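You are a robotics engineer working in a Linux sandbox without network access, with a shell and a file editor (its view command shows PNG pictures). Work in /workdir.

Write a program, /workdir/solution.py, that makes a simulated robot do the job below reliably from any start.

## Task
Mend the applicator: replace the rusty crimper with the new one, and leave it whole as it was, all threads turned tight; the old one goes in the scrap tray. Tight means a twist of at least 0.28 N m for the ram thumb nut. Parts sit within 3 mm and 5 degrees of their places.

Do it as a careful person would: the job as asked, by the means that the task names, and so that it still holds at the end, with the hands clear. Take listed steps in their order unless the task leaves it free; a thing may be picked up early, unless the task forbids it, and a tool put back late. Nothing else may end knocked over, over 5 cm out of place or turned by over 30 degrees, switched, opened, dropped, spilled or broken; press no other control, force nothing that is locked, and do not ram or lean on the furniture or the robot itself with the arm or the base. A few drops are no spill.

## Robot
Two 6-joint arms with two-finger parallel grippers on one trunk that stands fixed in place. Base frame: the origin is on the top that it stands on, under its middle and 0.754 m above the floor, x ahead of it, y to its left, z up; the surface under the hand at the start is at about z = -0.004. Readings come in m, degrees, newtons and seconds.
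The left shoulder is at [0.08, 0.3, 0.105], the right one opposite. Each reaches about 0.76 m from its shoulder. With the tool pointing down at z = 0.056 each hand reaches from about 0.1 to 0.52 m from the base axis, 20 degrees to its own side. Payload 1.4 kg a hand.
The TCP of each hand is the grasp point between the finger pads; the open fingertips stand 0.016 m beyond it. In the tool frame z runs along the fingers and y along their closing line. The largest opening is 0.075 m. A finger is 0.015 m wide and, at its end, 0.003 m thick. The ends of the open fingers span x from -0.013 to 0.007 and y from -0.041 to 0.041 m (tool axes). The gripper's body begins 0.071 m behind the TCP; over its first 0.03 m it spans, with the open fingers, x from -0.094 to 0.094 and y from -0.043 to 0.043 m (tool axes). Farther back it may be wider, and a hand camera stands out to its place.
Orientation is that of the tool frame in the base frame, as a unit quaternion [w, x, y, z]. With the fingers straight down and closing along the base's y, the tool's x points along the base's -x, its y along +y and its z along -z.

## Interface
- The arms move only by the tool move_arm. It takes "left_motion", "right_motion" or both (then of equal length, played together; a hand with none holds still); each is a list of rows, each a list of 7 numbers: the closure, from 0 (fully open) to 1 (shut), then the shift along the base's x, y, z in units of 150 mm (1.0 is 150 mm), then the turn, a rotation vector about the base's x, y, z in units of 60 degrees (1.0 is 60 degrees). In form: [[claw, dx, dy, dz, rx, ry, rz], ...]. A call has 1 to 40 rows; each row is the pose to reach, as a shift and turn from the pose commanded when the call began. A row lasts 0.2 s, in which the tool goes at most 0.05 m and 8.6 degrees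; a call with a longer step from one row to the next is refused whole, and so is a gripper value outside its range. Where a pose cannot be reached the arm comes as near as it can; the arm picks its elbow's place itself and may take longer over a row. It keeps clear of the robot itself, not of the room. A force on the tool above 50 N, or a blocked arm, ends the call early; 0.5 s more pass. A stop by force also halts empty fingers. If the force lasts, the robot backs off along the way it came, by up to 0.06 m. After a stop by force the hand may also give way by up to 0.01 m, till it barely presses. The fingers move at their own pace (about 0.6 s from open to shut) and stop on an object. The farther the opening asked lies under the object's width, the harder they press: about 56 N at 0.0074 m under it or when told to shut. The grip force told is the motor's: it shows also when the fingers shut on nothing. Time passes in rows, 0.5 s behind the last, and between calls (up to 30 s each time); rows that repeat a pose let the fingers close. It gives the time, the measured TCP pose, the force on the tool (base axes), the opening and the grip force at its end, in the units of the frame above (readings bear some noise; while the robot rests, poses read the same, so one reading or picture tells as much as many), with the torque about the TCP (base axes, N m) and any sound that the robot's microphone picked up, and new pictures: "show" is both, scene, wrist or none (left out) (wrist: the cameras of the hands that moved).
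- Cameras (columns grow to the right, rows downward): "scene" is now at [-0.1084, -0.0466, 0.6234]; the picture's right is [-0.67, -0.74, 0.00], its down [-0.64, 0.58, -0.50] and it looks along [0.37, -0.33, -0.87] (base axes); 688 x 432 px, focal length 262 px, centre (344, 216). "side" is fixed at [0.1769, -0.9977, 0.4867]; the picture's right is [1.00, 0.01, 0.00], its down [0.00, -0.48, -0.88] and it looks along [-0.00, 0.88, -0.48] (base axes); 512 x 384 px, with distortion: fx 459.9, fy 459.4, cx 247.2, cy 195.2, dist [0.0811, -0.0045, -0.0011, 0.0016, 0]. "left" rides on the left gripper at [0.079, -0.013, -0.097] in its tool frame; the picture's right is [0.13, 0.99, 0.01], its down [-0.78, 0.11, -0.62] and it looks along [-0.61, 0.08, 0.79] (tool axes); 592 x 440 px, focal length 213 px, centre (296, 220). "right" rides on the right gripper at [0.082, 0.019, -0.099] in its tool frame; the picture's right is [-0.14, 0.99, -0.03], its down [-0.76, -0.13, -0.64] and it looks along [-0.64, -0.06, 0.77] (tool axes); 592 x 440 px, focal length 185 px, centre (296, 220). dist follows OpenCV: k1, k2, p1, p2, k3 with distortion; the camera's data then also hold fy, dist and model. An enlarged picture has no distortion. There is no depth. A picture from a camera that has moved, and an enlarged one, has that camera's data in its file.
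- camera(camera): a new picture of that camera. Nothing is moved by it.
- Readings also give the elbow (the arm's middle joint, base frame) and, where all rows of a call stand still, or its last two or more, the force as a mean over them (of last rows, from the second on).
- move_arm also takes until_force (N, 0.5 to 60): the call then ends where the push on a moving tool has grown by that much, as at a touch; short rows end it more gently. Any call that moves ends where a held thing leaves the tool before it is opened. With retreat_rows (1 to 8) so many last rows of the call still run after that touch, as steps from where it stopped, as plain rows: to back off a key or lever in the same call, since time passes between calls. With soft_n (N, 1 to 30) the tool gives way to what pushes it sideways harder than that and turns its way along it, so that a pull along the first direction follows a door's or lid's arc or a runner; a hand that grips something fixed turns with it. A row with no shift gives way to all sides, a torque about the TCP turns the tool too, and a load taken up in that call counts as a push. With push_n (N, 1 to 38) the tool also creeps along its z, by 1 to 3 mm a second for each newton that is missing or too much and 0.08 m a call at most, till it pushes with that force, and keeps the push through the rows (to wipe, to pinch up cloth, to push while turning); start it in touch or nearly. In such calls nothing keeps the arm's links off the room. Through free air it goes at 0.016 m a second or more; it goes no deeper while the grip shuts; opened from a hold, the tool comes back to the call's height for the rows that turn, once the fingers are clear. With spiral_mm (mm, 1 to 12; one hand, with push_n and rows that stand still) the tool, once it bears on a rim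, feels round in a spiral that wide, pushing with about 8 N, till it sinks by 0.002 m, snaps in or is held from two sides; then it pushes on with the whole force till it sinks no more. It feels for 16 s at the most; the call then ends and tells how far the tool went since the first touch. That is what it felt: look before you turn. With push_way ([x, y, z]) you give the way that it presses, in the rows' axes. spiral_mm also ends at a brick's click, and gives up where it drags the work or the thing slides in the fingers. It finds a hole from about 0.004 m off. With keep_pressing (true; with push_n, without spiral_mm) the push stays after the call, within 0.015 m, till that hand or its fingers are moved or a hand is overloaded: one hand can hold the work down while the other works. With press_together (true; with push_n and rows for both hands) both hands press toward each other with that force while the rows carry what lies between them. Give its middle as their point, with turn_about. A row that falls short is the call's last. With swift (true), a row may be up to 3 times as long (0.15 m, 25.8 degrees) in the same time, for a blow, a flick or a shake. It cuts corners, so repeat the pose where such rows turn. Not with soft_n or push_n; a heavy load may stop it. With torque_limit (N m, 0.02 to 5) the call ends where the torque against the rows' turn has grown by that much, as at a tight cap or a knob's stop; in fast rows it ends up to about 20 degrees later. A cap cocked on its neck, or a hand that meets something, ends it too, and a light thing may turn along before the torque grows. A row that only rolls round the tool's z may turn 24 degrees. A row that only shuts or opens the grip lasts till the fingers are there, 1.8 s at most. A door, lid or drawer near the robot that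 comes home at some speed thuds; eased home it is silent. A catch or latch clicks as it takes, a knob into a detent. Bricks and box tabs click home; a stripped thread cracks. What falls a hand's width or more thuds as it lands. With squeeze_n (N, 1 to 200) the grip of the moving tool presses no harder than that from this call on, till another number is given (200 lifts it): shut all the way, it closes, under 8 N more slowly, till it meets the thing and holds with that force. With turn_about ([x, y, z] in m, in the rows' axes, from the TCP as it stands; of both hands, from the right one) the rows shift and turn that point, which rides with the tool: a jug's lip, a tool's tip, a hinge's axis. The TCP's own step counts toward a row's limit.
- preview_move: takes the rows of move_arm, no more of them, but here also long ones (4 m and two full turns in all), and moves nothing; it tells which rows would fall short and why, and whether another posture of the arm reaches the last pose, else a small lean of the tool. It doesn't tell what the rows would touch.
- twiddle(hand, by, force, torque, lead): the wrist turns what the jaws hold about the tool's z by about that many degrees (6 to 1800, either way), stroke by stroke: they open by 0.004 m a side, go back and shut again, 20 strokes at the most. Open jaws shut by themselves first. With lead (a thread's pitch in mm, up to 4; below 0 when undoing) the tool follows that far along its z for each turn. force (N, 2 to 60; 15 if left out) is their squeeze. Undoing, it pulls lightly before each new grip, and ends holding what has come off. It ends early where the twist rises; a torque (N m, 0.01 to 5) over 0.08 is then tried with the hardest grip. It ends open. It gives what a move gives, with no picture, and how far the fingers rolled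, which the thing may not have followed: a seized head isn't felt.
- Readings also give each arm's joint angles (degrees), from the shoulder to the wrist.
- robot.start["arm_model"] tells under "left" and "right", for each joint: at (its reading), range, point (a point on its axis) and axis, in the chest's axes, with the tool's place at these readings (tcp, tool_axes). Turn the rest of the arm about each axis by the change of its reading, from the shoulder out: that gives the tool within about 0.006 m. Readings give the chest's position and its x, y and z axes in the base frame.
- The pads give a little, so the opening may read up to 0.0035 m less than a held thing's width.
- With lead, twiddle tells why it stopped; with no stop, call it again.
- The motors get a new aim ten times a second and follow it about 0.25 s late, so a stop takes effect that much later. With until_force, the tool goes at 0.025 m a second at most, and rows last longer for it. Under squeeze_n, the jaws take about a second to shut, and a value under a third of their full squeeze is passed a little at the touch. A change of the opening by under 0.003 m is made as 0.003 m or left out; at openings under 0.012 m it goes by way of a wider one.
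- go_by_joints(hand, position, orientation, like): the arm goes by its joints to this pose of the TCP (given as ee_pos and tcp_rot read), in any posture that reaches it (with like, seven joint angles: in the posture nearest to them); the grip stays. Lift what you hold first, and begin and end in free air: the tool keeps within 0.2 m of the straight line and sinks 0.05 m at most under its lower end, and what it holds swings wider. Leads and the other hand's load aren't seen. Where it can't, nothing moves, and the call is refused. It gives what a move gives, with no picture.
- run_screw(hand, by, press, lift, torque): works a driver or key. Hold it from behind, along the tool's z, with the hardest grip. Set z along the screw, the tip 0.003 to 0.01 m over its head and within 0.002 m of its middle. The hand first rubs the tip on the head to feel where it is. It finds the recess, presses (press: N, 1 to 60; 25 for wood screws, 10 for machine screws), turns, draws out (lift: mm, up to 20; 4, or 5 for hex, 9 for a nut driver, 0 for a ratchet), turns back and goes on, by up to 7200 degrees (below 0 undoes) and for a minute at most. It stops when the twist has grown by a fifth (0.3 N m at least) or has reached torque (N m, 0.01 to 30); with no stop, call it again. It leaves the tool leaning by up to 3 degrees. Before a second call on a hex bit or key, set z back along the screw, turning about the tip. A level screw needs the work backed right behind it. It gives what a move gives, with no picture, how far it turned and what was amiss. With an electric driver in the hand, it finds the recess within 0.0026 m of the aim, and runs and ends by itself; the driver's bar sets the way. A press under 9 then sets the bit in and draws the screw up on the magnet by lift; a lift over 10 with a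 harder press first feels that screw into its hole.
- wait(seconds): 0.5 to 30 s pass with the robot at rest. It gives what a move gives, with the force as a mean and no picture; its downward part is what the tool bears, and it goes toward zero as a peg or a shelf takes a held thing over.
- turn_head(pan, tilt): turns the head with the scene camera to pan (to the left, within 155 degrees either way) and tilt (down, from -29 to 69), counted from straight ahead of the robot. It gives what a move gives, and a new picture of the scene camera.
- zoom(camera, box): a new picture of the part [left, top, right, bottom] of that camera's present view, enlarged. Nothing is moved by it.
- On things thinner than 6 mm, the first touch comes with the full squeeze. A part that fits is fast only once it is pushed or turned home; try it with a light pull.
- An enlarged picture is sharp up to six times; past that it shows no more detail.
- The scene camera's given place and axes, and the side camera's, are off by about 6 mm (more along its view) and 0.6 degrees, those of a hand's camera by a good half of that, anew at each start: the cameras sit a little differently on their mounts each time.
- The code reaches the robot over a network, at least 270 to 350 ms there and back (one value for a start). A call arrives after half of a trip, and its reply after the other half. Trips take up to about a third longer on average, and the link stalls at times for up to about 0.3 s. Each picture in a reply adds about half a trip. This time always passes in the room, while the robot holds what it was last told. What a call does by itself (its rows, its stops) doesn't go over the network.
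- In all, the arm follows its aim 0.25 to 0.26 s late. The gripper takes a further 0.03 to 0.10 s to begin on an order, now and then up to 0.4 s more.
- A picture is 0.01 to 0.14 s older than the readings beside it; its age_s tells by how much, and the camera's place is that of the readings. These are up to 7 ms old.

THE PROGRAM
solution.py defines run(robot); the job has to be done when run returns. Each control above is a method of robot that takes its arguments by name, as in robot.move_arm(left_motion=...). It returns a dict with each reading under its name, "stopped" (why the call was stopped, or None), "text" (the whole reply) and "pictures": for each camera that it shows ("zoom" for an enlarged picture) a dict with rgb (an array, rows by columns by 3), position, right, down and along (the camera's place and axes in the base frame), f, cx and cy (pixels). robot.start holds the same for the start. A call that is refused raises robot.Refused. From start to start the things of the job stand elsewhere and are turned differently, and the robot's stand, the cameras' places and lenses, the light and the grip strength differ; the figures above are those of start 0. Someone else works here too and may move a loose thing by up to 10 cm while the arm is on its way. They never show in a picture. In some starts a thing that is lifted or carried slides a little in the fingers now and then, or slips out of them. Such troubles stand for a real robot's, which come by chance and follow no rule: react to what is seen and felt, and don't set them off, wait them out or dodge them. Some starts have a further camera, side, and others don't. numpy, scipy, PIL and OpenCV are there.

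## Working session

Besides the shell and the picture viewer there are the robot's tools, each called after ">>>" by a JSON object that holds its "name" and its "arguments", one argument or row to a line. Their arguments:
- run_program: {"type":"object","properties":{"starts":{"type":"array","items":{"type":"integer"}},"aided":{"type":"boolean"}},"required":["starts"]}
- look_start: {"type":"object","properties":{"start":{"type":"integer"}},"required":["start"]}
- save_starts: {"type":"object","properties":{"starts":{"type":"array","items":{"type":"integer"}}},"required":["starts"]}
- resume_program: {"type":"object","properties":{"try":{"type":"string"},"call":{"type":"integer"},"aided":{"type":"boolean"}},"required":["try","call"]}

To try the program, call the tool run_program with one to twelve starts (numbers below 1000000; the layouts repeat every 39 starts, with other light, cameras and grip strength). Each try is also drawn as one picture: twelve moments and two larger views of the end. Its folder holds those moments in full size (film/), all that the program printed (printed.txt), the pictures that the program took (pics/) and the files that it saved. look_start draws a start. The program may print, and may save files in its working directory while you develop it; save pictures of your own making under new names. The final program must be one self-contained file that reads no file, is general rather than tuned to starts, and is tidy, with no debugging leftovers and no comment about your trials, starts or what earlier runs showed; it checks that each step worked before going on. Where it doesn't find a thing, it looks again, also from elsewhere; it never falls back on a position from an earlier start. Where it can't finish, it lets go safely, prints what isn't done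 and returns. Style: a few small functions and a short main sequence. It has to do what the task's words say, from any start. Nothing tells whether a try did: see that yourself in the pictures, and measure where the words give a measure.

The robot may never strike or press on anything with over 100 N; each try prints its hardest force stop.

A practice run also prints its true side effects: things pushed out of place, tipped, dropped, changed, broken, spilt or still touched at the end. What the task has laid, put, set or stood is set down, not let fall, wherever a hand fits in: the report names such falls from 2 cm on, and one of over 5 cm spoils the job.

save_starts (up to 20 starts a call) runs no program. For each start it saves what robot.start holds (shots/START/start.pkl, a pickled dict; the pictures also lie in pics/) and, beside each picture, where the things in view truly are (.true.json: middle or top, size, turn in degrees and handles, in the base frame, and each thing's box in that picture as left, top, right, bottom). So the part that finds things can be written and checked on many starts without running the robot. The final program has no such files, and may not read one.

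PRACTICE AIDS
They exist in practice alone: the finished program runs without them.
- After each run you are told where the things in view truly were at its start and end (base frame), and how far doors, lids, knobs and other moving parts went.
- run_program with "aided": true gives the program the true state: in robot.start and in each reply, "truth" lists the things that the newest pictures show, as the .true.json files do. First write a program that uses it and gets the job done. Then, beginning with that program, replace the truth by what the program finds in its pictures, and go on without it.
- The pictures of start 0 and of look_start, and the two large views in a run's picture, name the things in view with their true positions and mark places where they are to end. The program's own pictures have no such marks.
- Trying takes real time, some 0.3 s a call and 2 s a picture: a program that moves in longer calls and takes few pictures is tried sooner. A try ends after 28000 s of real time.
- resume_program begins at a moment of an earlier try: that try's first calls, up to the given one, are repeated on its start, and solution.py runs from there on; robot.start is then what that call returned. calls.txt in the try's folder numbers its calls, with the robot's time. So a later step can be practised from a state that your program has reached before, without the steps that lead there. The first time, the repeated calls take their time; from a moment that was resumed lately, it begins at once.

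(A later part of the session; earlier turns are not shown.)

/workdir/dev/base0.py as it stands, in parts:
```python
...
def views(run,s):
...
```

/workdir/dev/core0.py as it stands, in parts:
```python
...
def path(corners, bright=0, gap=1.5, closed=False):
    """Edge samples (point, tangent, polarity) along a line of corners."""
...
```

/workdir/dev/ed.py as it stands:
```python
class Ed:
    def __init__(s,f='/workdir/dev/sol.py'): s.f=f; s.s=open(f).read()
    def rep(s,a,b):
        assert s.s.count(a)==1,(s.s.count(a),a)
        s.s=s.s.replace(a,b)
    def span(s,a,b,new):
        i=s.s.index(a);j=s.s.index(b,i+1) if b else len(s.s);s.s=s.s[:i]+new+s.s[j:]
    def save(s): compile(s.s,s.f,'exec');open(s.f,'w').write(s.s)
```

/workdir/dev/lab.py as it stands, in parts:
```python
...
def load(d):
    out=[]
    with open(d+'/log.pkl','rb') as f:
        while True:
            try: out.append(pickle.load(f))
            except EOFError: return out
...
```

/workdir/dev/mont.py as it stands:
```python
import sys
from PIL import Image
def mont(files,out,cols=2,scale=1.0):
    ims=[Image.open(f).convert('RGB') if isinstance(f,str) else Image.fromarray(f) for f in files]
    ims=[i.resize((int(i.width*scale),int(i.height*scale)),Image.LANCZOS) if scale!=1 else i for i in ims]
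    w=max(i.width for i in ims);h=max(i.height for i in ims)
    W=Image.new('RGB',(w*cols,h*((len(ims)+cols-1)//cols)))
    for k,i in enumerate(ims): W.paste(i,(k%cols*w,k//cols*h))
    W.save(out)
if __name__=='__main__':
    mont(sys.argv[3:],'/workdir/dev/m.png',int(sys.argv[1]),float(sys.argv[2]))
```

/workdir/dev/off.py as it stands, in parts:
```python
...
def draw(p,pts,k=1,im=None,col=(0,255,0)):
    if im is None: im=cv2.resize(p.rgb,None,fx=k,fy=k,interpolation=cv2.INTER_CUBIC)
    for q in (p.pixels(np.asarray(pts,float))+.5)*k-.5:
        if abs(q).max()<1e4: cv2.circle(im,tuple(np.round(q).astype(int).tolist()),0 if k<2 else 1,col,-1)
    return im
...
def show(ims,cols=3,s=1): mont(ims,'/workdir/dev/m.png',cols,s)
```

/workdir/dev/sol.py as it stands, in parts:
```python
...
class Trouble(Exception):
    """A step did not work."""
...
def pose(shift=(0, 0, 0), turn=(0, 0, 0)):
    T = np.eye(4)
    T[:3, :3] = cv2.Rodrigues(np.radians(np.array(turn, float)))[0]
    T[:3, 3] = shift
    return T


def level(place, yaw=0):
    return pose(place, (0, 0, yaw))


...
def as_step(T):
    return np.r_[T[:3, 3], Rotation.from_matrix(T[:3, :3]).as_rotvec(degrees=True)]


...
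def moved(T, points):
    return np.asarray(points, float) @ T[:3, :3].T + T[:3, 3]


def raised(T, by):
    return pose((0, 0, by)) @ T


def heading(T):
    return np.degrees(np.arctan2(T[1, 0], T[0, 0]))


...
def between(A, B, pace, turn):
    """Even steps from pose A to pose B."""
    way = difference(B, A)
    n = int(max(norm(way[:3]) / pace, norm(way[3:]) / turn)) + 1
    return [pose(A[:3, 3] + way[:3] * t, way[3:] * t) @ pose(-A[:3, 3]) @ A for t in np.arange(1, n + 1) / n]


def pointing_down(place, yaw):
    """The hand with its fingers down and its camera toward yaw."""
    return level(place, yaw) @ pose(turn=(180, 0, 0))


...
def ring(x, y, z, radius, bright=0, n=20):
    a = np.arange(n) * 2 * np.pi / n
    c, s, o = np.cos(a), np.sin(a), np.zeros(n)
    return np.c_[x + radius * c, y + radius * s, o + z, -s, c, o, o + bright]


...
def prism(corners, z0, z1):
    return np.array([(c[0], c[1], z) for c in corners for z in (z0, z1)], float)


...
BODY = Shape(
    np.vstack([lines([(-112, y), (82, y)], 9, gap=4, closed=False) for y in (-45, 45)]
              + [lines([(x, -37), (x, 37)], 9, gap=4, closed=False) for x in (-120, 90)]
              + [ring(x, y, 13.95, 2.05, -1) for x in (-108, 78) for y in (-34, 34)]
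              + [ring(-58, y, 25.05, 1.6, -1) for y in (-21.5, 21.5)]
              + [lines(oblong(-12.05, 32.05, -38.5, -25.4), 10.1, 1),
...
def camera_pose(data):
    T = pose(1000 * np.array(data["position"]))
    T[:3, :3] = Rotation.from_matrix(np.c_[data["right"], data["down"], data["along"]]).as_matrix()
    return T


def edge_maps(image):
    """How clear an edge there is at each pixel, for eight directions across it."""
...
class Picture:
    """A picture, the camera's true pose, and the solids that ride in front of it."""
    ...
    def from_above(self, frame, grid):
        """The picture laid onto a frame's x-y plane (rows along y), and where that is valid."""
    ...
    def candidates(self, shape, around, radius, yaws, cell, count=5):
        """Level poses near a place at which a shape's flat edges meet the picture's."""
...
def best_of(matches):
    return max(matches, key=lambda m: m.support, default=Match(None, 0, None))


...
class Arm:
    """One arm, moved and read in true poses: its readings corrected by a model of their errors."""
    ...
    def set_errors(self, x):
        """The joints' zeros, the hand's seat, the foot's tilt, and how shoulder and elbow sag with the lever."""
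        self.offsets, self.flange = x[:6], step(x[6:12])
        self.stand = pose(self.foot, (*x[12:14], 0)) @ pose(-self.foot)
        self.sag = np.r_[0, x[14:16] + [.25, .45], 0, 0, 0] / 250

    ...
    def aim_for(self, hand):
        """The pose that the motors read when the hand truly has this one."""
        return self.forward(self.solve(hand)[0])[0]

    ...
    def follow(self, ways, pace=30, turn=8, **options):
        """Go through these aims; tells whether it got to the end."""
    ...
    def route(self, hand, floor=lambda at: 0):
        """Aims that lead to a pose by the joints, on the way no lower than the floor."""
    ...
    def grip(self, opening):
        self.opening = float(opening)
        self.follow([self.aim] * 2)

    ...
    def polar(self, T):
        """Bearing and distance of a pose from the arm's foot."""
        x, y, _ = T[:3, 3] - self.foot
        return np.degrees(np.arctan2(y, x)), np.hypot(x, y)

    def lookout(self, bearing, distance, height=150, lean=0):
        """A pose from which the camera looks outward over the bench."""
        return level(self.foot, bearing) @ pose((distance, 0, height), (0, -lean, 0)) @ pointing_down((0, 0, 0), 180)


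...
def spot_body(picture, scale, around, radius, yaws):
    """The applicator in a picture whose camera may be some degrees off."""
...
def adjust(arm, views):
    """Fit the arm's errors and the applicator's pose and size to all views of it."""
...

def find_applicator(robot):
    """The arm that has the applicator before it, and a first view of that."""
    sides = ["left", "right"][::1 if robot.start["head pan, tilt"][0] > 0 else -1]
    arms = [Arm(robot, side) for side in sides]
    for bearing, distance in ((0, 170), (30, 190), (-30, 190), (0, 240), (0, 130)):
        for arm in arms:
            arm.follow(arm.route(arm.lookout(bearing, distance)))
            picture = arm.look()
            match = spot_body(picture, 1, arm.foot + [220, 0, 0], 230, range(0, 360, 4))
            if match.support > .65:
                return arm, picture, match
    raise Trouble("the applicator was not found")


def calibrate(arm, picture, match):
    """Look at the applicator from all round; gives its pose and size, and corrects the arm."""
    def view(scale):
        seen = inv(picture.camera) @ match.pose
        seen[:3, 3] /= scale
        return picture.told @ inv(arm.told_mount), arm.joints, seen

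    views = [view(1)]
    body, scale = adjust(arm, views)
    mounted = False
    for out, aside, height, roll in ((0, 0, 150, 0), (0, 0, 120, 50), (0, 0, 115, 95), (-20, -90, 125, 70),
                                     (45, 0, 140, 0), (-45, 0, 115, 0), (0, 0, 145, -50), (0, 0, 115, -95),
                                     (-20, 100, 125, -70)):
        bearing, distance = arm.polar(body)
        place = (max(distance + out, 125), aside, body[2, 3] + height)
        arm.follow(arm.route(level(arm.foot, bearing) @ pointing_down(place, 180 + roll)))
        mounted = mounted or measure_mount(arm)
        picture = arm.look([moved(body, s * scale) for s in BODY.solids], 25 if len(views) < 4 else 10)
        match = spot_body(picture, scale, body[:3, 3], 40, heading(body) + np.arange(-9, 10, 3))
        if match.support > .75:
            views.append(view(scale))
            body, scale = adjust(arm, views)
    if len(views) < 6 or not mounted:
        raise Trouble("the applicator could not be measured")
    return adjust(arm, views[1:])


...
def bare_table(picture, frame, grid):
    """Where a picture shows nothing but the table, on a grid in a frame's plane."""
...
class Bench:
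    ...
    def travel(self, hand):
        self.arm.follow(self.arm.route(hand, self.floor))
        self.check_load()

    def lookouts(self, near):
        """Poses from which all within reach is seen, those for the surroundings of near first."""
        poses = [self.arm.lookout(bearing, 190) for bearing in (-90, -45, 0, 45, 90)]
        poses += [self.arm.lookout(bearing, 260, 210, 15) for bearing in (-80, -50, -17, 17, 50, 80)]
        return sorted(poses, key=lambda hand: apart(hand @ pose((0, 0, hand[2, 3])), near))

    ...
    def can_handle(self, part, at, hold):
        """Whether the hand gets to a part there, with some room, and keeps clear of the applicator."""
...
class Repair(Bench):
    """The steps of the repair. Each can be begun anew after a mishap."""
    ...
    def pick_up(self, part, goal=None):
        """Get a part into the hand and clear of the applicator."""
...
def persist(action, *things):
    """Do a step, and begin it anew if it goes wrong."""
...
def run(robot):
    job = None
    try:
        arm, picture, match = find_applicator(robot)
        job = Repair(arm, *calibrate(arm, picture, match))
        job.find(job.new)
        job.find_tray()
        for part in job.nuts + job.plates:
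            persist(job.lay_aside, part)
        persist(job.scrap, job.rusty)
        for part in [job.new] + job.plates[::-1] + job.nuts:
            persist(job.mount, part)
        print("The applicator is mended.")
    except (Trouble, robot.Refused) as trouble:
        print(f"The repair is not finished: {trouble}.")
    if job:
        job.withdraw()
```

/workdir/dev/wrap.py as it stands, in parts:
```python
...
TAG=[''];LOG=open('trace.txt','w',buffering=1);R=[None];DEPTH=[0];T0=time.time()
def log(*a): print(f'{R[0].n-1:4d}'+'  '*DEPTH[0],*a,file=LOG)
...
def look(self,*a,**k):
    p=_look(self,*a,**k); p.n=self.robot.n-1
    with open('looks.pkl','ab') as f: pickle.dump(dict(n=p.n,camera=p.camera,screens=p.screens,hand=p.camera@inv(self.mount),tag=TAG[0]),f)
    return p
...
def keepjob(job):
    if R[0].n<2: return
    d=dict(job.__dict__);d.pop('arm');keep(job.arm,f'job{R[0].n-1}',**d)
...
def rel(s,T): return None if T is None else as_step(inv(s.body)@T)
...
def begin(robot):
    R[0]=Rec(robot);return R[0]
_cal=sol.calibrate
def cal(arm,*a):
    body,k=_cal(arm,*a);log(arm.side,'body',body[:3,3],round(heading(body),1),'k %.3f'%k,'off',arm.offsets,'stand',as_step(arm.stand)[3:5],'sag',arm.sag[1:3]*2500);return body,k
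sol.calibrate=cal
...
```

View /workdir/dev/m.png

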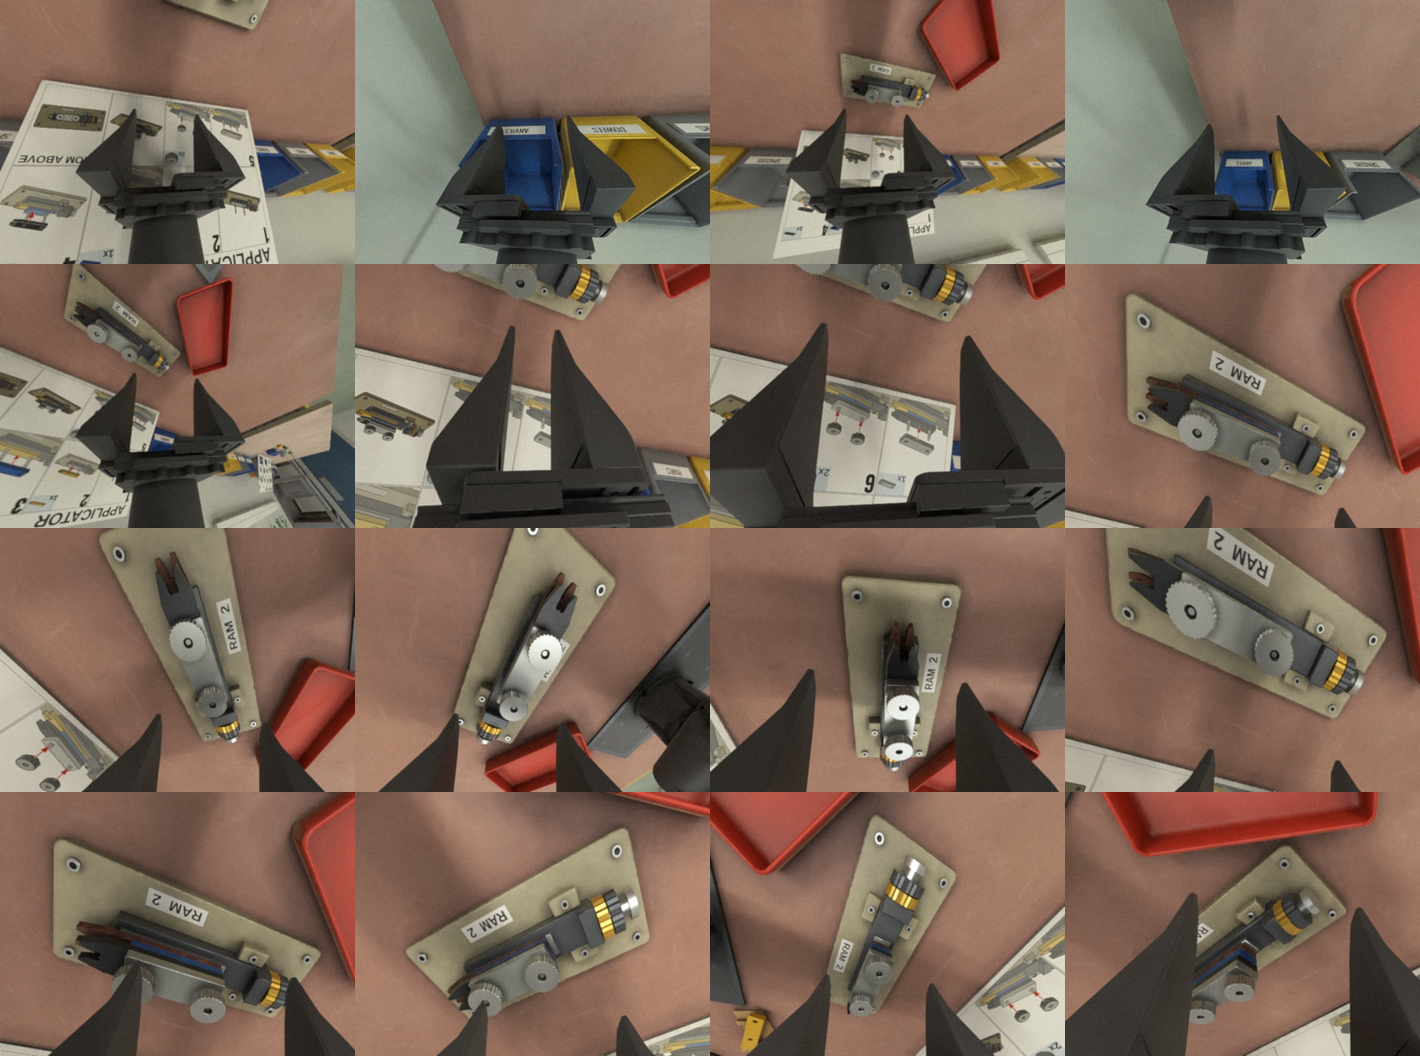

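```bash
cd /workdir && cat > dev/t8.py <<'E'
import sys,glob; sys.path.insert(0,'dev')
from off import *
ims=[]
for f in sorted(glob.glob('runs/022_start105/pics/*.png')):
    n=int(f.split('/')[-1][:3])
    if n not in (4,9,16,19,21,24,26,29,31,34,36): continue
    d=json.load(open(f[:-4]+'.json'));d['rgb']=cv2.imread(f)[:,:,::-1].copy()
    p=Picture(d,camera_pose(d),[]);p.rgb=d['rgb']
    m=spot_body(p,.95,[249,317,-3],70,np.arange(-112,-80,3))
    print(n,round(m.support,2),m.pose is not None and as_step(m.pose))
    if m.pose is not None: ims.append(draw(p,moved(m.pose,BODY.edges[:,:3]*.95)))
show(ims[:6],3,.9)
E
python dev/t8.py
```

```text
4 0.92 [245.43 316.78  -7.16   0.74  -1.17 -92.09]
9 0.93 [254.76 320.98  -6.11   1.24  -0.64 -91.95]
16 0.96 [250.65 315.81  -7.04   0.36  -0.54 -92.44]
19 0.99 [254.34 316.11  -6.46   0.33  -0.78 -92.04]
21 0.91 [257.71 318.09  -6.24   0.82  -0.91 -92.05]
24 0.97 [249.24 311.37  -7.17  -0.15  -1.25 -92.33]
26 0.97 [250.79 314.09  -7.57   0.1   -0.86 -92.18]
29 0.94 [248.76 319.58  -6.35   0.43  -0.96 -92.15]
31 0.97 [248.46 318.52  -7.45   0.25  -0.72 -92.52]
34 0.9 [250.19 322.21  -7.11   0.17  -1.3  -92.54]
36 0.64 [254.49 329.16  -6.88   1.19  -0.45 -92.13]
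```

View /workdir/dev/m.png

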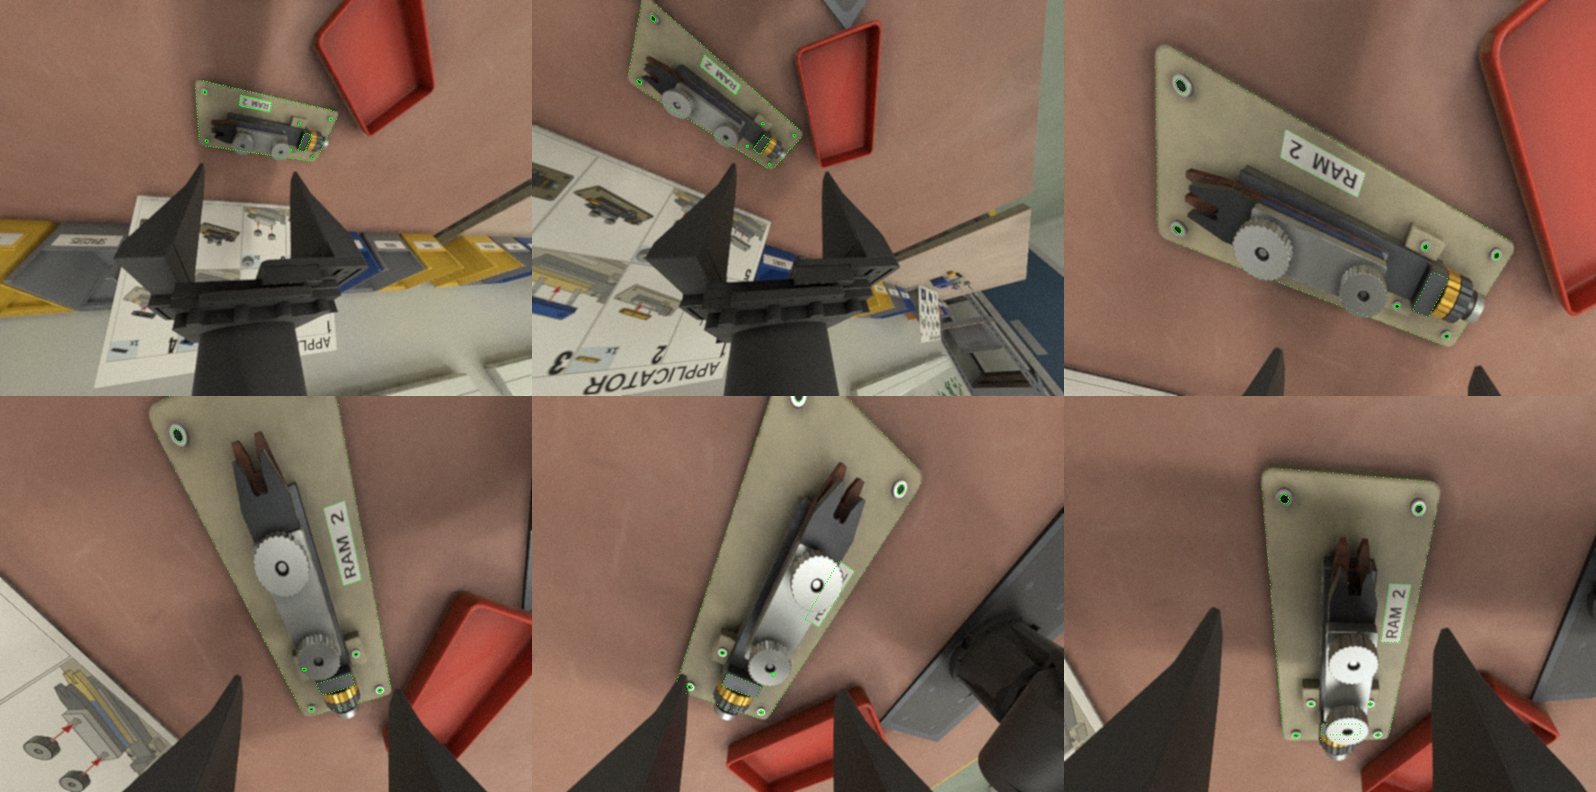

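```bash
cd /workdir && cat > dev/t8.py <<'E'
import sys,glob,time; sys.path.insert(0,'dev')
from off import *
ims=[]
for f in sorted(glob.glob('runs/022_start105/pics/*.png')):
    n=int(f.split('/')[-1][:3])
    if n not in (4,9): continue
    d=json.load(open(f[:-4]+'.json'));d['rgb']=cv2.imread(f)[:,:,::-1].copy()
    p=Picture(d,camera_pose(d),[]);p.rgb=d['rgb']
    t=time.time()
    for g in p.candidates(BODY,[280,300,0],230,range(0,360,4),2.5,16): print('  ',as_step(g))
    print(time.time()-t)
    m=spot_body(p,1,[280,300,0],230,range(0,360,4))
    print(n,round(m.support,2),m.pose is not None and as_step(m.pose),time.time()-t)
    if m.pose is not None: ims.append(draw(p,moved(m.pose,BODY.edges[:,:3]),2))
    im,v=p.from_above(pose((280,300,9)),np.arange(-300,300,2.5)); ims.append(cv2.resize(np.repeat((np.max(edge_maps(im),0)*255).astype('u1')[...,None],3,2),None,fx=3,fy=3))
show(ims,2,.7)
E
python dev/t8.py
```

```text
   [242.5 315.    0.   -0.   -0.  -92. ]
   [242.5 337.5   0.    0.    0.   88. ]
   [245.  372.5   0.   -0.   -0.  -92. ]
   [242.5 355.    0.    0.    0.   88. ]
   [317.5 265.    0.    0.    0.   -4. ]
   [240. 300.   0.  -0.  -0. -92.]
   [445. 305.   0.  -0.  -0. -92.]
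   [167.5 432.5   0.    0.    0.   72. ]
   [227.5 347.5   0.    0.    0.   96. ]
   [245. 390.   0.   0.   0.  88.]
   [ 257.5  312.5    0.    -0.    -0.  -108. ]
   [285.  272.5   0.    0.    0.  176. ]
   [165.  417.5   0.    0.    0.   76. ]
   [502.5 112.5   0.    0.    0.  -24. ]
   [152.5 430.    0.    0.    0.   60. ]
   [247.5 405.    0.    0.    0.   88. ]
0.14339828491210938
4 0.92 [250.62 318.36 -20.42   0.74  -1.18 -92.09] 0.4364774227142334
   [252.5 325.    0.   -0.   -0.  -92. ]
   [252.5 357.5   0.    0.    0.   88. ]
   [ 162.5  462.5    0.    -0.    -0.  -124. ]
   [ 507.5  502.5    0.    -0.    -0.  -160. ]
   [ 142.5  425.     0.    -0.    -0.  -120. ]
   [ 152.5  450.     0.    -0.    -0.  -124. ]
   [250. 310.   0.  -0.  -0. -92.]
   [255. 395.   0.   0.   0.  88.]
   [252.5 375.    0.    0.    0.   88. ]
   [ 127.5  417.5    0.    -0.    -0.  -128. ]
   [ 492.5  497.5    0.    -0.    -0.  -156. ]
   [240.  347.5   0.    0.    0.   96. ]
   [182.5 485.    0.    0.    0.   56. ]
   [ 267.5  317.5    0.    -0.    -0.  -104. ]
   [510.  227.5   0.    0.    0.  -28. ]
   [177.5 442.5   0.    0.    0.   76. ]
0.14377737045288086
9 0.93 [260.07 320.   -19.34   1.22  -0.63 -91.95] 0.4449431896209717
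```

View /workdir/dev/m.png

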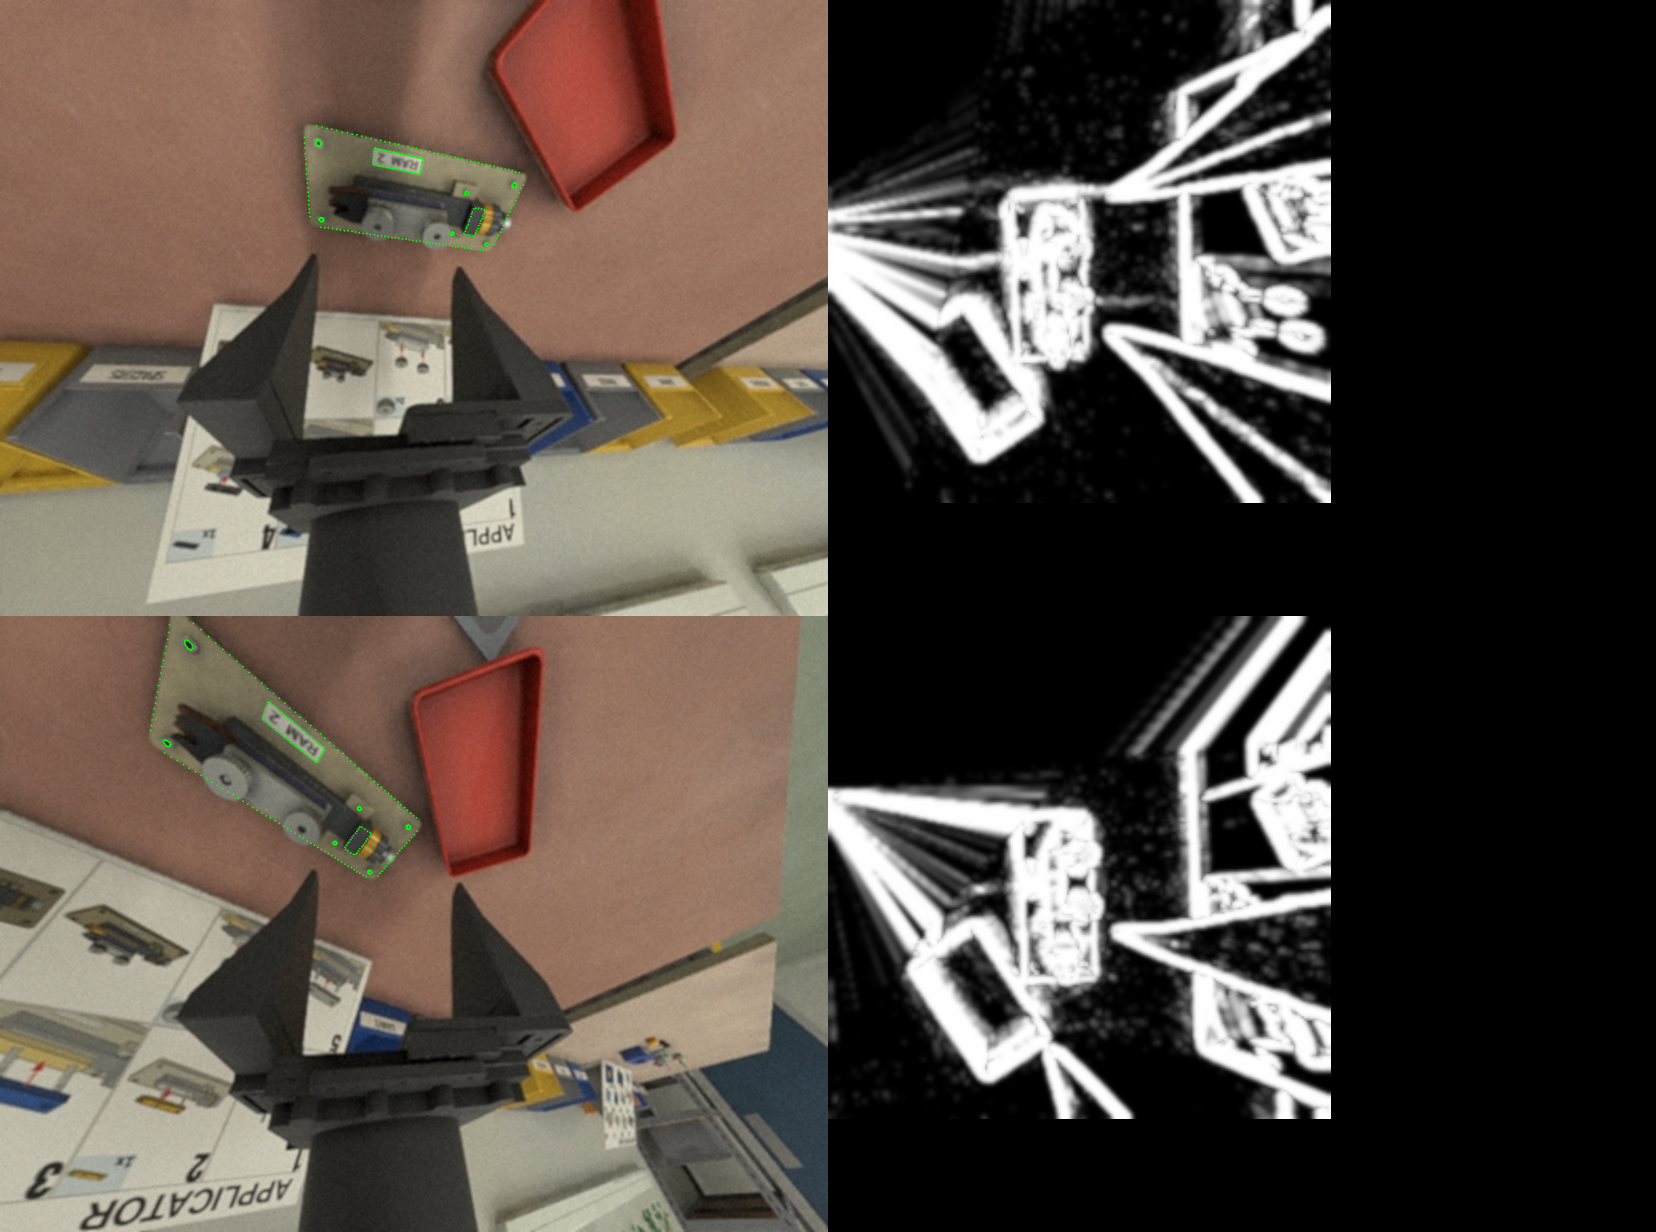

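```bash
cd /workdir && cat > solution.py <<'E'
import sys; sys.path.insert(0,'/workdir/dev')
from wrap import *
def run(robot):
    robot=begin(robot)
    _s=sol.spot_body
    def s(*a):
        m=_s(*a);print(robot.n-1,round(m.support,2),m.pose is not None and as_step(m.pose),'k %.3f'%a[1]);return m
    sol.spot_body=s
    arm,p,m=find_applicator(robot)
    try: sol.calibrate(arm,p,m)
    except Trouble as e: print(e)
E
```

```text
(no output)
```

>>> {"name": "run_program", "arguments": {
  "starts": [105],
  "aided": true
}}

```text
start 105: the program ran to its end; ended at 61 s after 34 calls; force stops 0; side effects: none; picture: runs/023_start105/film.png
truly, at the start (base frame, m): crimper middle [0.109, 0.14, 0.013], turned -104.0 degrees; blue spacer middle [0.249, 0.317, 0.036], turned -96.0 degrees; outer punch middle [0.248, 0.304, 0.044], turned -96.0 degrees; clamp plate middle [0.249, 0.317, 0.051], turned -96.0 degrees; ram thumb nut middle [0.252, 0.341, 0.063], turned -131.0 degrees; ram thumb nut middle [0.247, 0.294, 0.062], turned -96.0 degrees; rusty crimper middle [0.248, 0.301, 0.028], turned -96.0 degrees; scrap tray top [0.163, 0.457, 0.0], turned -129.0 degrees; leaflet middle [0.516, 0.288, 0.127], turned -96.0 degrees; anvils bin middle [0.564, -0.351, 0.058], turned -95.0 degrees; dowels bin middle [0.581, -0.19, 0.058], turned -96.0 degrees; scrap tray middle [0.163, 0.457, 0.011], turned -129.0 degrees; crimper rest middle [0.115, 0.135, 0.002], turned -75.0 degrees; spacers bin middle [0.599, -0.029, 0.058], turned -97.0 degrees; guides bin middle [0.665, 0.579, 0.058], turned -97.0 degrees
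truly, at the end (base frame, m): crimper middle [0.109, 0.14, 0.013], turned -104.0 degrees; blue spacer middle [0.249, 0.317, 0.036], turned -96.0 degrees; outer punch middle [0.248, 0.304, 0.044], turned -96.0 degrees; clamp plate middle [0.249, 0.317, 0.051], turned -96.0 degrees; ram thumb nut middle [0.252, 0.341, 0.063], turned -131.0 degrees; ram thumb nut middle [0.247, 0.294, 0.062], turned -96.0 degrees; rusty crimper middle [0.248, 0.301, 0.028], turned -96.0 degrees; scrap tray top [0.163, 0.457, 0.0], turned -129.0 degrees; scrap tray middle [0.163, 0.457, 0.011], turned -129.0 degrees; crimper rest middle [0.115, 0.135, 0.002], turned -75.0 degrees; leaflet middle [0.516, 0.288, 0.127], turned -96.0 degrees; dowels bin middle [0.581, -0.19, 0.058], turned -96.0 degrees; anvils bin middle [0.564, -0.351, 0.058], turned -95.0 degrees; spacers bin middle [0.599, -0.029, 0.058], turned -97.0 degrees
4 0.59 [245.2 350.7 -11.9   3.9   2.2  88.1] k 1.000
6 0.52 [ 476.6 -347.6   -1.8    1.1    4.4   79.4] k 1.000
8 0.57 [250.4 322.4  -4.3  -6.2   5.  -92.4] k 1.000
10 0.36 [ 498.1 -111.1    3.5   -2.4   -1.4  -98.8] k 1.000
12 0.9 [238.9 320.4 -23.9  -0.9  -0.  -92.4] k 1.000
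18 0.95 [249.4 319.5  -8.3   0.3  -0.1 -92.1] k 0.969
20 0.98 [247.2 324.3 -10.7   0.2  -0.1 -95.4] k 0.979
22 0.96 [245.3 323.1  -7.6  -0.2   0.2 -95.5] k 0.967
24 0.99 [245.4 320.8  -6.9  -0.3  -0.3 -95.9] k 0.966
26 0.94 [244.4 322.3  -7.4  -0.2  -0.  -95.6] k 0.969
28 0.96 [245.6 322.5  -5.7   0.2  -0.1 -95.6] k 0.966
30 0.98 [244.5 321.7  -6.4  -0.    0.3 -96. ] k 0.964
32 0.99 [245.3 321.8  -5.8   0.1  -0.1 -95.9] k 0.963
34 0.96 [244.3 322.5  -7.3   0.1  -0.2 -95.7] k 0.962
```

```bash
cd /workdir && cat > dev/t8.py <<'E'
import sys,glob,time; sys.path.insert(0,'dev')
from off import *
rng=np.random.default_rng(0)
for d in sorted(glob.glob('runs/02[12]_start*'))+sorted(glob.glob('runs/016_start*'))+sorted(glob.glob('runs/019_start*')):
    f=glob.glob(d+'/pics/004_*.png')
    if not f: continue
    f=f[0]; side=1 if 'left' in f else -1
    q=json.load(open(f[:-4]+'.json'));q['rgb']=cv2.imread(f)[:,:,::-1].copy()
    out=[]
    for i in range(3):
        cam=raised(camera_pose(q),rng.uniform(-15,10))@pose(turn=rng.normal(0,2,3))
        p=Picture(q,cam,[])
        ms=[spot_body(p,1,[280,300*side,z],230,range(0,360,4)) for z in (-25,0,25)]
        out.append(' '.join('%.2f%s'%(m.support,'' if m.pose is not None and abs(heading(m.pose)+90)<20 else '!') for m in ms))
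    print(d[5:],' | '.join(out))
E
python dev/t8.py
```

```text
021_start17 0.56 0.71 0.95 | 0.57 0.63 0.95 | 0.54 0.71 0.95
021_start23 0.45 0.48! 0.44! | 0.49 0.58! 0.43 | 0.58! 0.43! 0.45!
021_start27 0.91 0.71 0.54 | 0.91 0.68 0.47! | 0.91 0.58 0.45!
021_start29 0.56! 0.98 0.80! | 0.50 0.97 0.80! | 0.53 0.98 0.63!
021_start34 0.90 0.59 0.46! | 0.90 0.90 0.48! | 0.90 0.91 0.48!
021_start37 0.54! 0.95 0.95 | 0.53 0.95 0.63 | 0.50! 0.95 0.95
021_start38 0.98 0.98 0.98 | 0.98 0.98 0.57! | 0.98 0.98 0.61
021_start9 0.98 0.98 0.58 | 0.98 0.98 0.98 | 0.62 0.98 0.58
022_start100 0.60! 0.98 0.98 | 0.60 0.98 0.98 | 0.60! 0.98 0.98
022_start101 0.50! 0.48! 0.52! | 0.50! 0.56! 0.51! | 0.51! 0.59! 0.49!
022_start102 0.53 0.96 0.95 | 0.58 0.52 0.96 | 0.57 0.95 0.95
022_start103 0.60 0.85 0.94 | 0.71 0.94 0.64! | 0.70 0.94 0.63!
022_start104 0.95 0.95 0.95 | 0.95 0.95 0.40! | 0.95 0.95 0.59!
022_start105 0.91 0.66 0.44! | 0.92 0.92 0.61 | 0.92 0.92 0.66
016_start0 0.70 0.92 0.68! | 0.51 0.92 0.70! | 0.54! 0.93 0.93
016_start1 0.57! 0.98 0.60 | 0.54 0.98 0.80! | 0.58! 0.98 0.98
016_start17 0.59 0.97 0.97 | 0.56 0.97 0.97 | 0.57 0.97 0.64
016_start2 0.94 0.94 0.54! | 0.87 0.94 0.58 | 0.94 0.94 0.62!
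019_start1 0.98 0.98 0.55! | 0.55 0.98 0.61 | 0.98 0.97 0.61
019_start40 0.51! 0.88 0.68 | 0.48! 0.88 0.65 | 0.50! 0.52! 0.88
019_start42 0.59 0.93 0.69 | 0.59! 0.93 0.93 | 0.59 0.93 0.93
019_start47 0.94 0.78! 0.49! | 0.94 0.94 0.45! | 0.94 0.94 0.67
019_start79 0.97 0.97 0.57 | 0.96 0.97 0.60 | 0.53 0.97 0.97
019_start81 0.52 0.92 0.92 | 0.56 0.92 0.67 | 0.92 0.92 0.66
019_start82 0.55! 0.97 0.72 | 0.52 0.97 0.97 | 0.57 0.98 0.97
019_start86 0.63 0.93 0.66 | 0.93 0.70! 0.48! | 0.93 0.66 0.51!
```

```bash
cd /workdir/dev && python - <<'E'
from ed import Ed
e=Ed()
e.span('def find_applicator(robot):','def calibrate(', '''def find_applicator(arms):
    """The arm that has the applicator before it, and a first view of that."""
    for bearing, distance in ((0, 170), (30, 190), (-30, 190), (0, 240), (0, 130)):
        for arm in arms:
            arm.set_errors(np.zeros(16))
            arm.follow(arm.route(arm.lookout(bearing, distance)))
            picture = arm.look()
            match = best_of(spot_body(picture, 1, arm.foot + [220, 0, z], 230, range(0, 360, 4))
                            for z in range(-30, 31, 15))
            if match.support > .82:
                return arm, picture, match
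    raise Trouble("the applicator was not found")


''')
e.rep('''        arm, picture, match = find_applicator(robot)
        job = Repair(arm, *calibrate(arm, picture, match))
''','''        sides = ["left", "right"][::1 if robot.start["head pan, tilt"][0] > 0 else -1]
        arms = [Arm(robot, side) for side in sides]
        job = Repair(*persist(lambda: calibrate(*find_applicator(arms))))
''')
e.rep('''gives its pose and size, and corrects the arm."""''','''gives the corrected arm, and the applicator's pose and size."""''')
e.rep('''    return adjust(arm, views[1:])''','''    return arm, *adjust(arm, views[1:])''')
e.save()
e=Ed('wrap.py')
e.rep("body,k=_cal(arm,*a)","arm,body,k=_cal(arm,*a)");e.rep("return body,k","return arm,body,k");e.save()
E
cd ..; ls runs/022_start100; head -30 runs/022_start100/printed.txt; grep -v "move_arm$\|zoom$\|camera$\|preview_move$" runs/022_start100/calls.txt | head; ls runs/022_start100/pics/*.png | wc -l; ls runs/022_start102/pics/*.png | wc -l
python - <<'E'
import sys,glob; sys.path.insert(0,'dev')
import cv2
from mont import mont
fs=sorted(glob.glob('runs/022_start100/pics/*.png'),key=lambda f:int(f.split('/')[-1].split('_')[0]))[20:]
ims=[]
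for f in fs:
    im=cv2.resize(cv2.imread(f)[:,:,::-1],(200,149),interpolation=cv2.INTER_AREA).copy();cv2.putText(im,f.split('/')[-1][:3],(2,14),0,.5,(0,255,0),1);ims.append(im)
mont(ims,'dev/m.png',9,1)
E
```

```text
calls.txt
film
film.png
pics
printed.txt
solution.py
Trying again: the clamp plate is not between the fingers.
The applicator is mended.
73
74
```

View /workdir/dev/m.png

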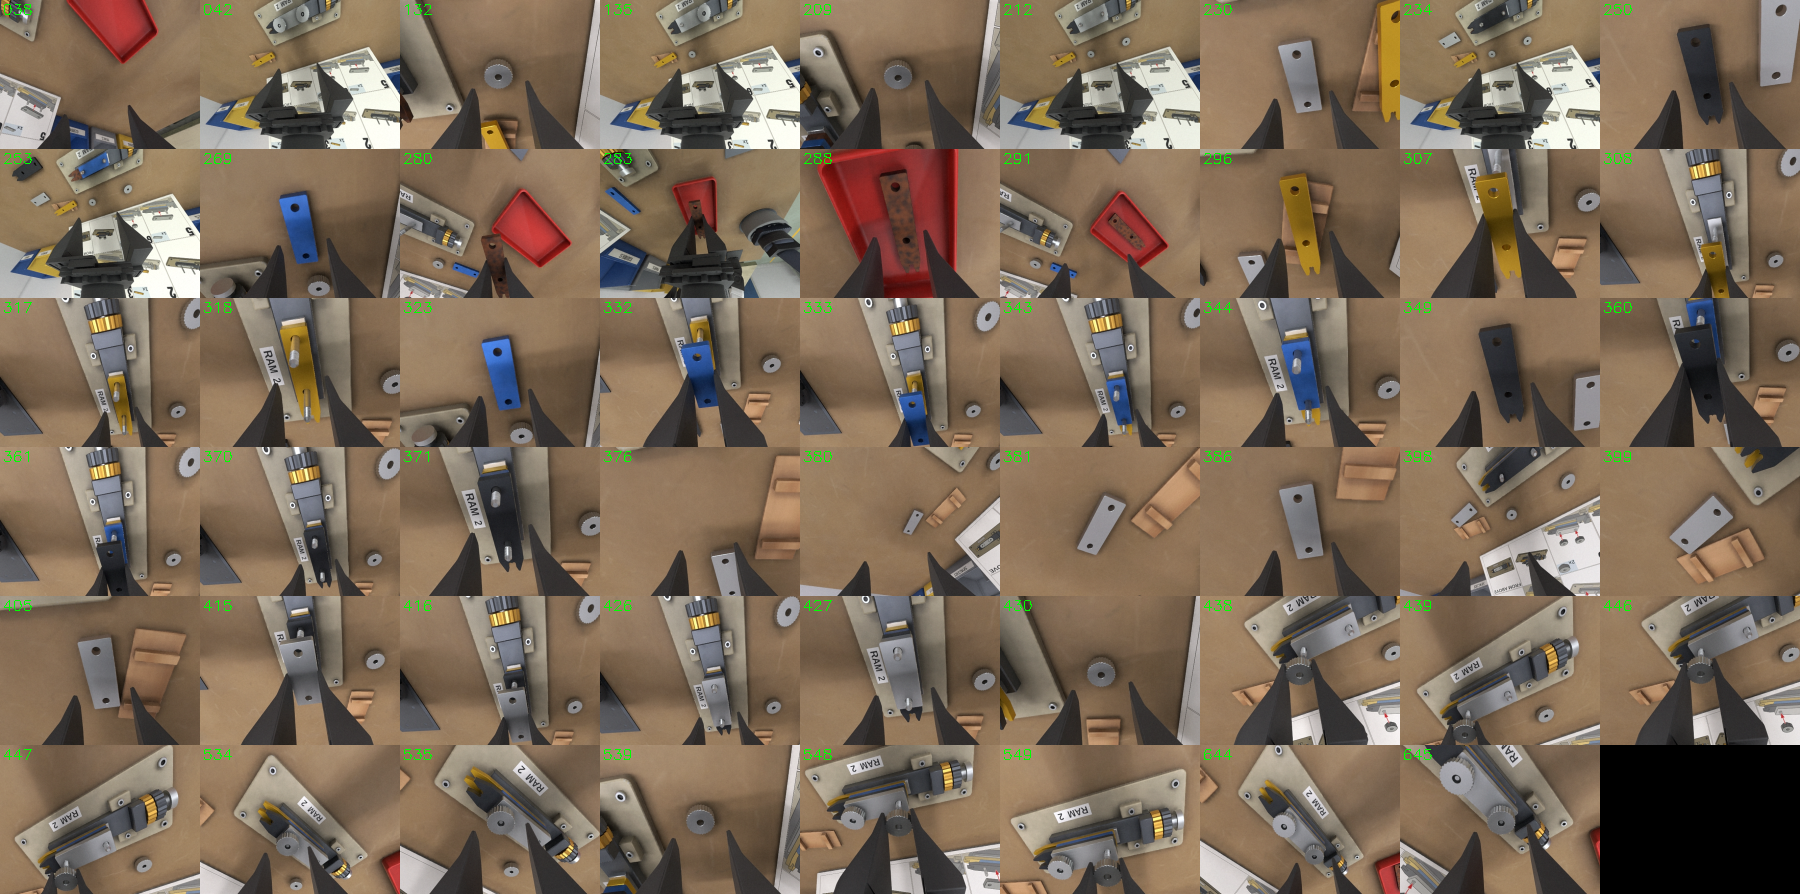

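```bash
cd /workdir/dev && python - <<'E'
from ed import Ed
e=Ed()
e.span('    def free_place(self, part):','    def can_handle(','''    def open_places(self, part):
        """Poses on the bare table now in view that have room for a part and the fingers."""
        grid = np.arange(-350, 350, 2.)
        x, y = np.meshgrid(grid, grid)
        out = norm(moved(self.body, np.dstack([x, y, 0 * x]))[..., :2] - self.arm.foot[:2], axis=2)
        bare = bare_table(self.arm.look(), self.body, grid) & ((abs(y) > 48) | (abs(x + 10) > 120))
        roomy = (cv2.distanceTransform(bare.astype("u1"), cv2.DIST_L2, 5) > 16).astype("u1")
        back, ahead = (0, 0) if part.is_nut else (7, int(part.reach - 20) // 2)
        spine = cv2.line(np.zeros((61, 61), "u1"), (30 - back, 30), (30 + ahead, 30), 1)
        for quarter in (0, 2, 1, 3):
            fits = cv2.erode(roomy, np.rot90(spine, -quarter).copy()) & (out > 170) & (out < 340)
            for cell in sorted(np.flatnonzero(fits), key=np.hypot(x, y).item)[:300:60]:
                yield self.body @ level((x.flat[cell], y.flat[cell], 0), 90 * quarter)

    def free_place(self, part):
        """A pose on the bare table from which a part can be brought straight to its seat."""
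        bearing, distance = self.arm.polar(self.body)
        holds = self.holds_for(part, None if part.is_nut else self.body @ part.home)
        for hand in [self.arm.lookout(bearing, distance + 75)] + self.lookouts(self.body):
            self.travel(hand)
            if not self.held:
                self.arm.grip(75)
            for place in self.open_places(part):
                if (not self.held or self.can_handle(part, place, self.hold)) and any(
                        self.can_handle(part, place, hold) for hold in holds[:1 if part.is_nut else 2]):
                    return place
        raise Trouble(f"no free place was found for the {part.name}")

''')
e.rep('''    def choose_hold(self''','''    def holds_for(self, part, goal):
        return [hold for hold in part.holds() if goal is None or self.can_handle(part, goal, hold)]

    def choose_hold(self''')
e.rep('''            holds = [hold for hold in part.holds() if goal is None or self.can_handle(part, goal, hold)]
            plain = hold = self.choose_hold(part, holds)''','''            plain = hold = self.choose_hold(part, self.holds_for(part, goal))''')
e.save()
E
cd ..; cat > dev/drops.py <<'E'
import sys,os; sys.path.insert(0,'/workdir/dev')
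from wrap import *
def fling(job,way,off):
    """carry toward way (deg in the body frame) and open so that the part falls about off mm out"""
    arm=job.arm;part=job.held
    d=job.body[:3,:3]@level((0,0,0),way)[:3,0]
    start=arm.hand
    a=arm.aim_for(start); b=arm.aim_for(pose(d*off)@start); c=arm.aim_for(pose(d*(off+10)+[0,0,3])@start)
    first=between(a,b,14,8)
    rows=arm.rows(first,0)[arm.side+'_motion']+arm.rows([c,c],75)[arm.side+'_motion']
    arm.reply=arm.robot.move_arm(**{arm.side+'_motion':rows});arm.aim=c;arm.opening=75
    part.pose=pose(d*(off+8))@start@inv(job.hold);part.lost=True;job.held=None;arm.load=[]
def run(robot):
    seed=int(os.getcwd().split('start')[-1].split('_')[0]);rng=np.random.default_rng(seed)
    robot=begin(robot)
    sides=["left","right"][::1 if robot.start["head pan, tilt"][0]>0 else -1]
    job=Repair(*sol.calibrate(*find_applicator([Arm(robot,s) for s in sides])));arm=job.arm
    ways=[60,-120]+list(rng.permutation([90,-90,10,170]))
    for part,way in zip(job.nuts+job.plates+[job.rusty],ways):
        try: job.pick_up(part)
        except Trouble as e: print(e);break
        way+=rng.uniform(-15,15)
        off=rng.choice([2,8,15,40]) if abs(abs(way)-90)<50 else rng.uniform(10,80)
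        fling(job,way,off)
        at=part.pose.copy();at[2,3]=job.body[2,3]
        TAG[0]='drop '+part.name
        for roll in (-85,0,85):
            job.travel(level(at[:3,3],arm.polar(at)[0]+roll)@pointing_down((45,0,120),180))
            arm.look([moved(at,prism(ring(0,0,0,70),0,20))],0)
        TAG[0]=''
        keepjob(job);log('dropped',part.name,round(way),round(off),rel(job,at))
E
cp dev/drops.py solution.py
```

```text
(no output)
```

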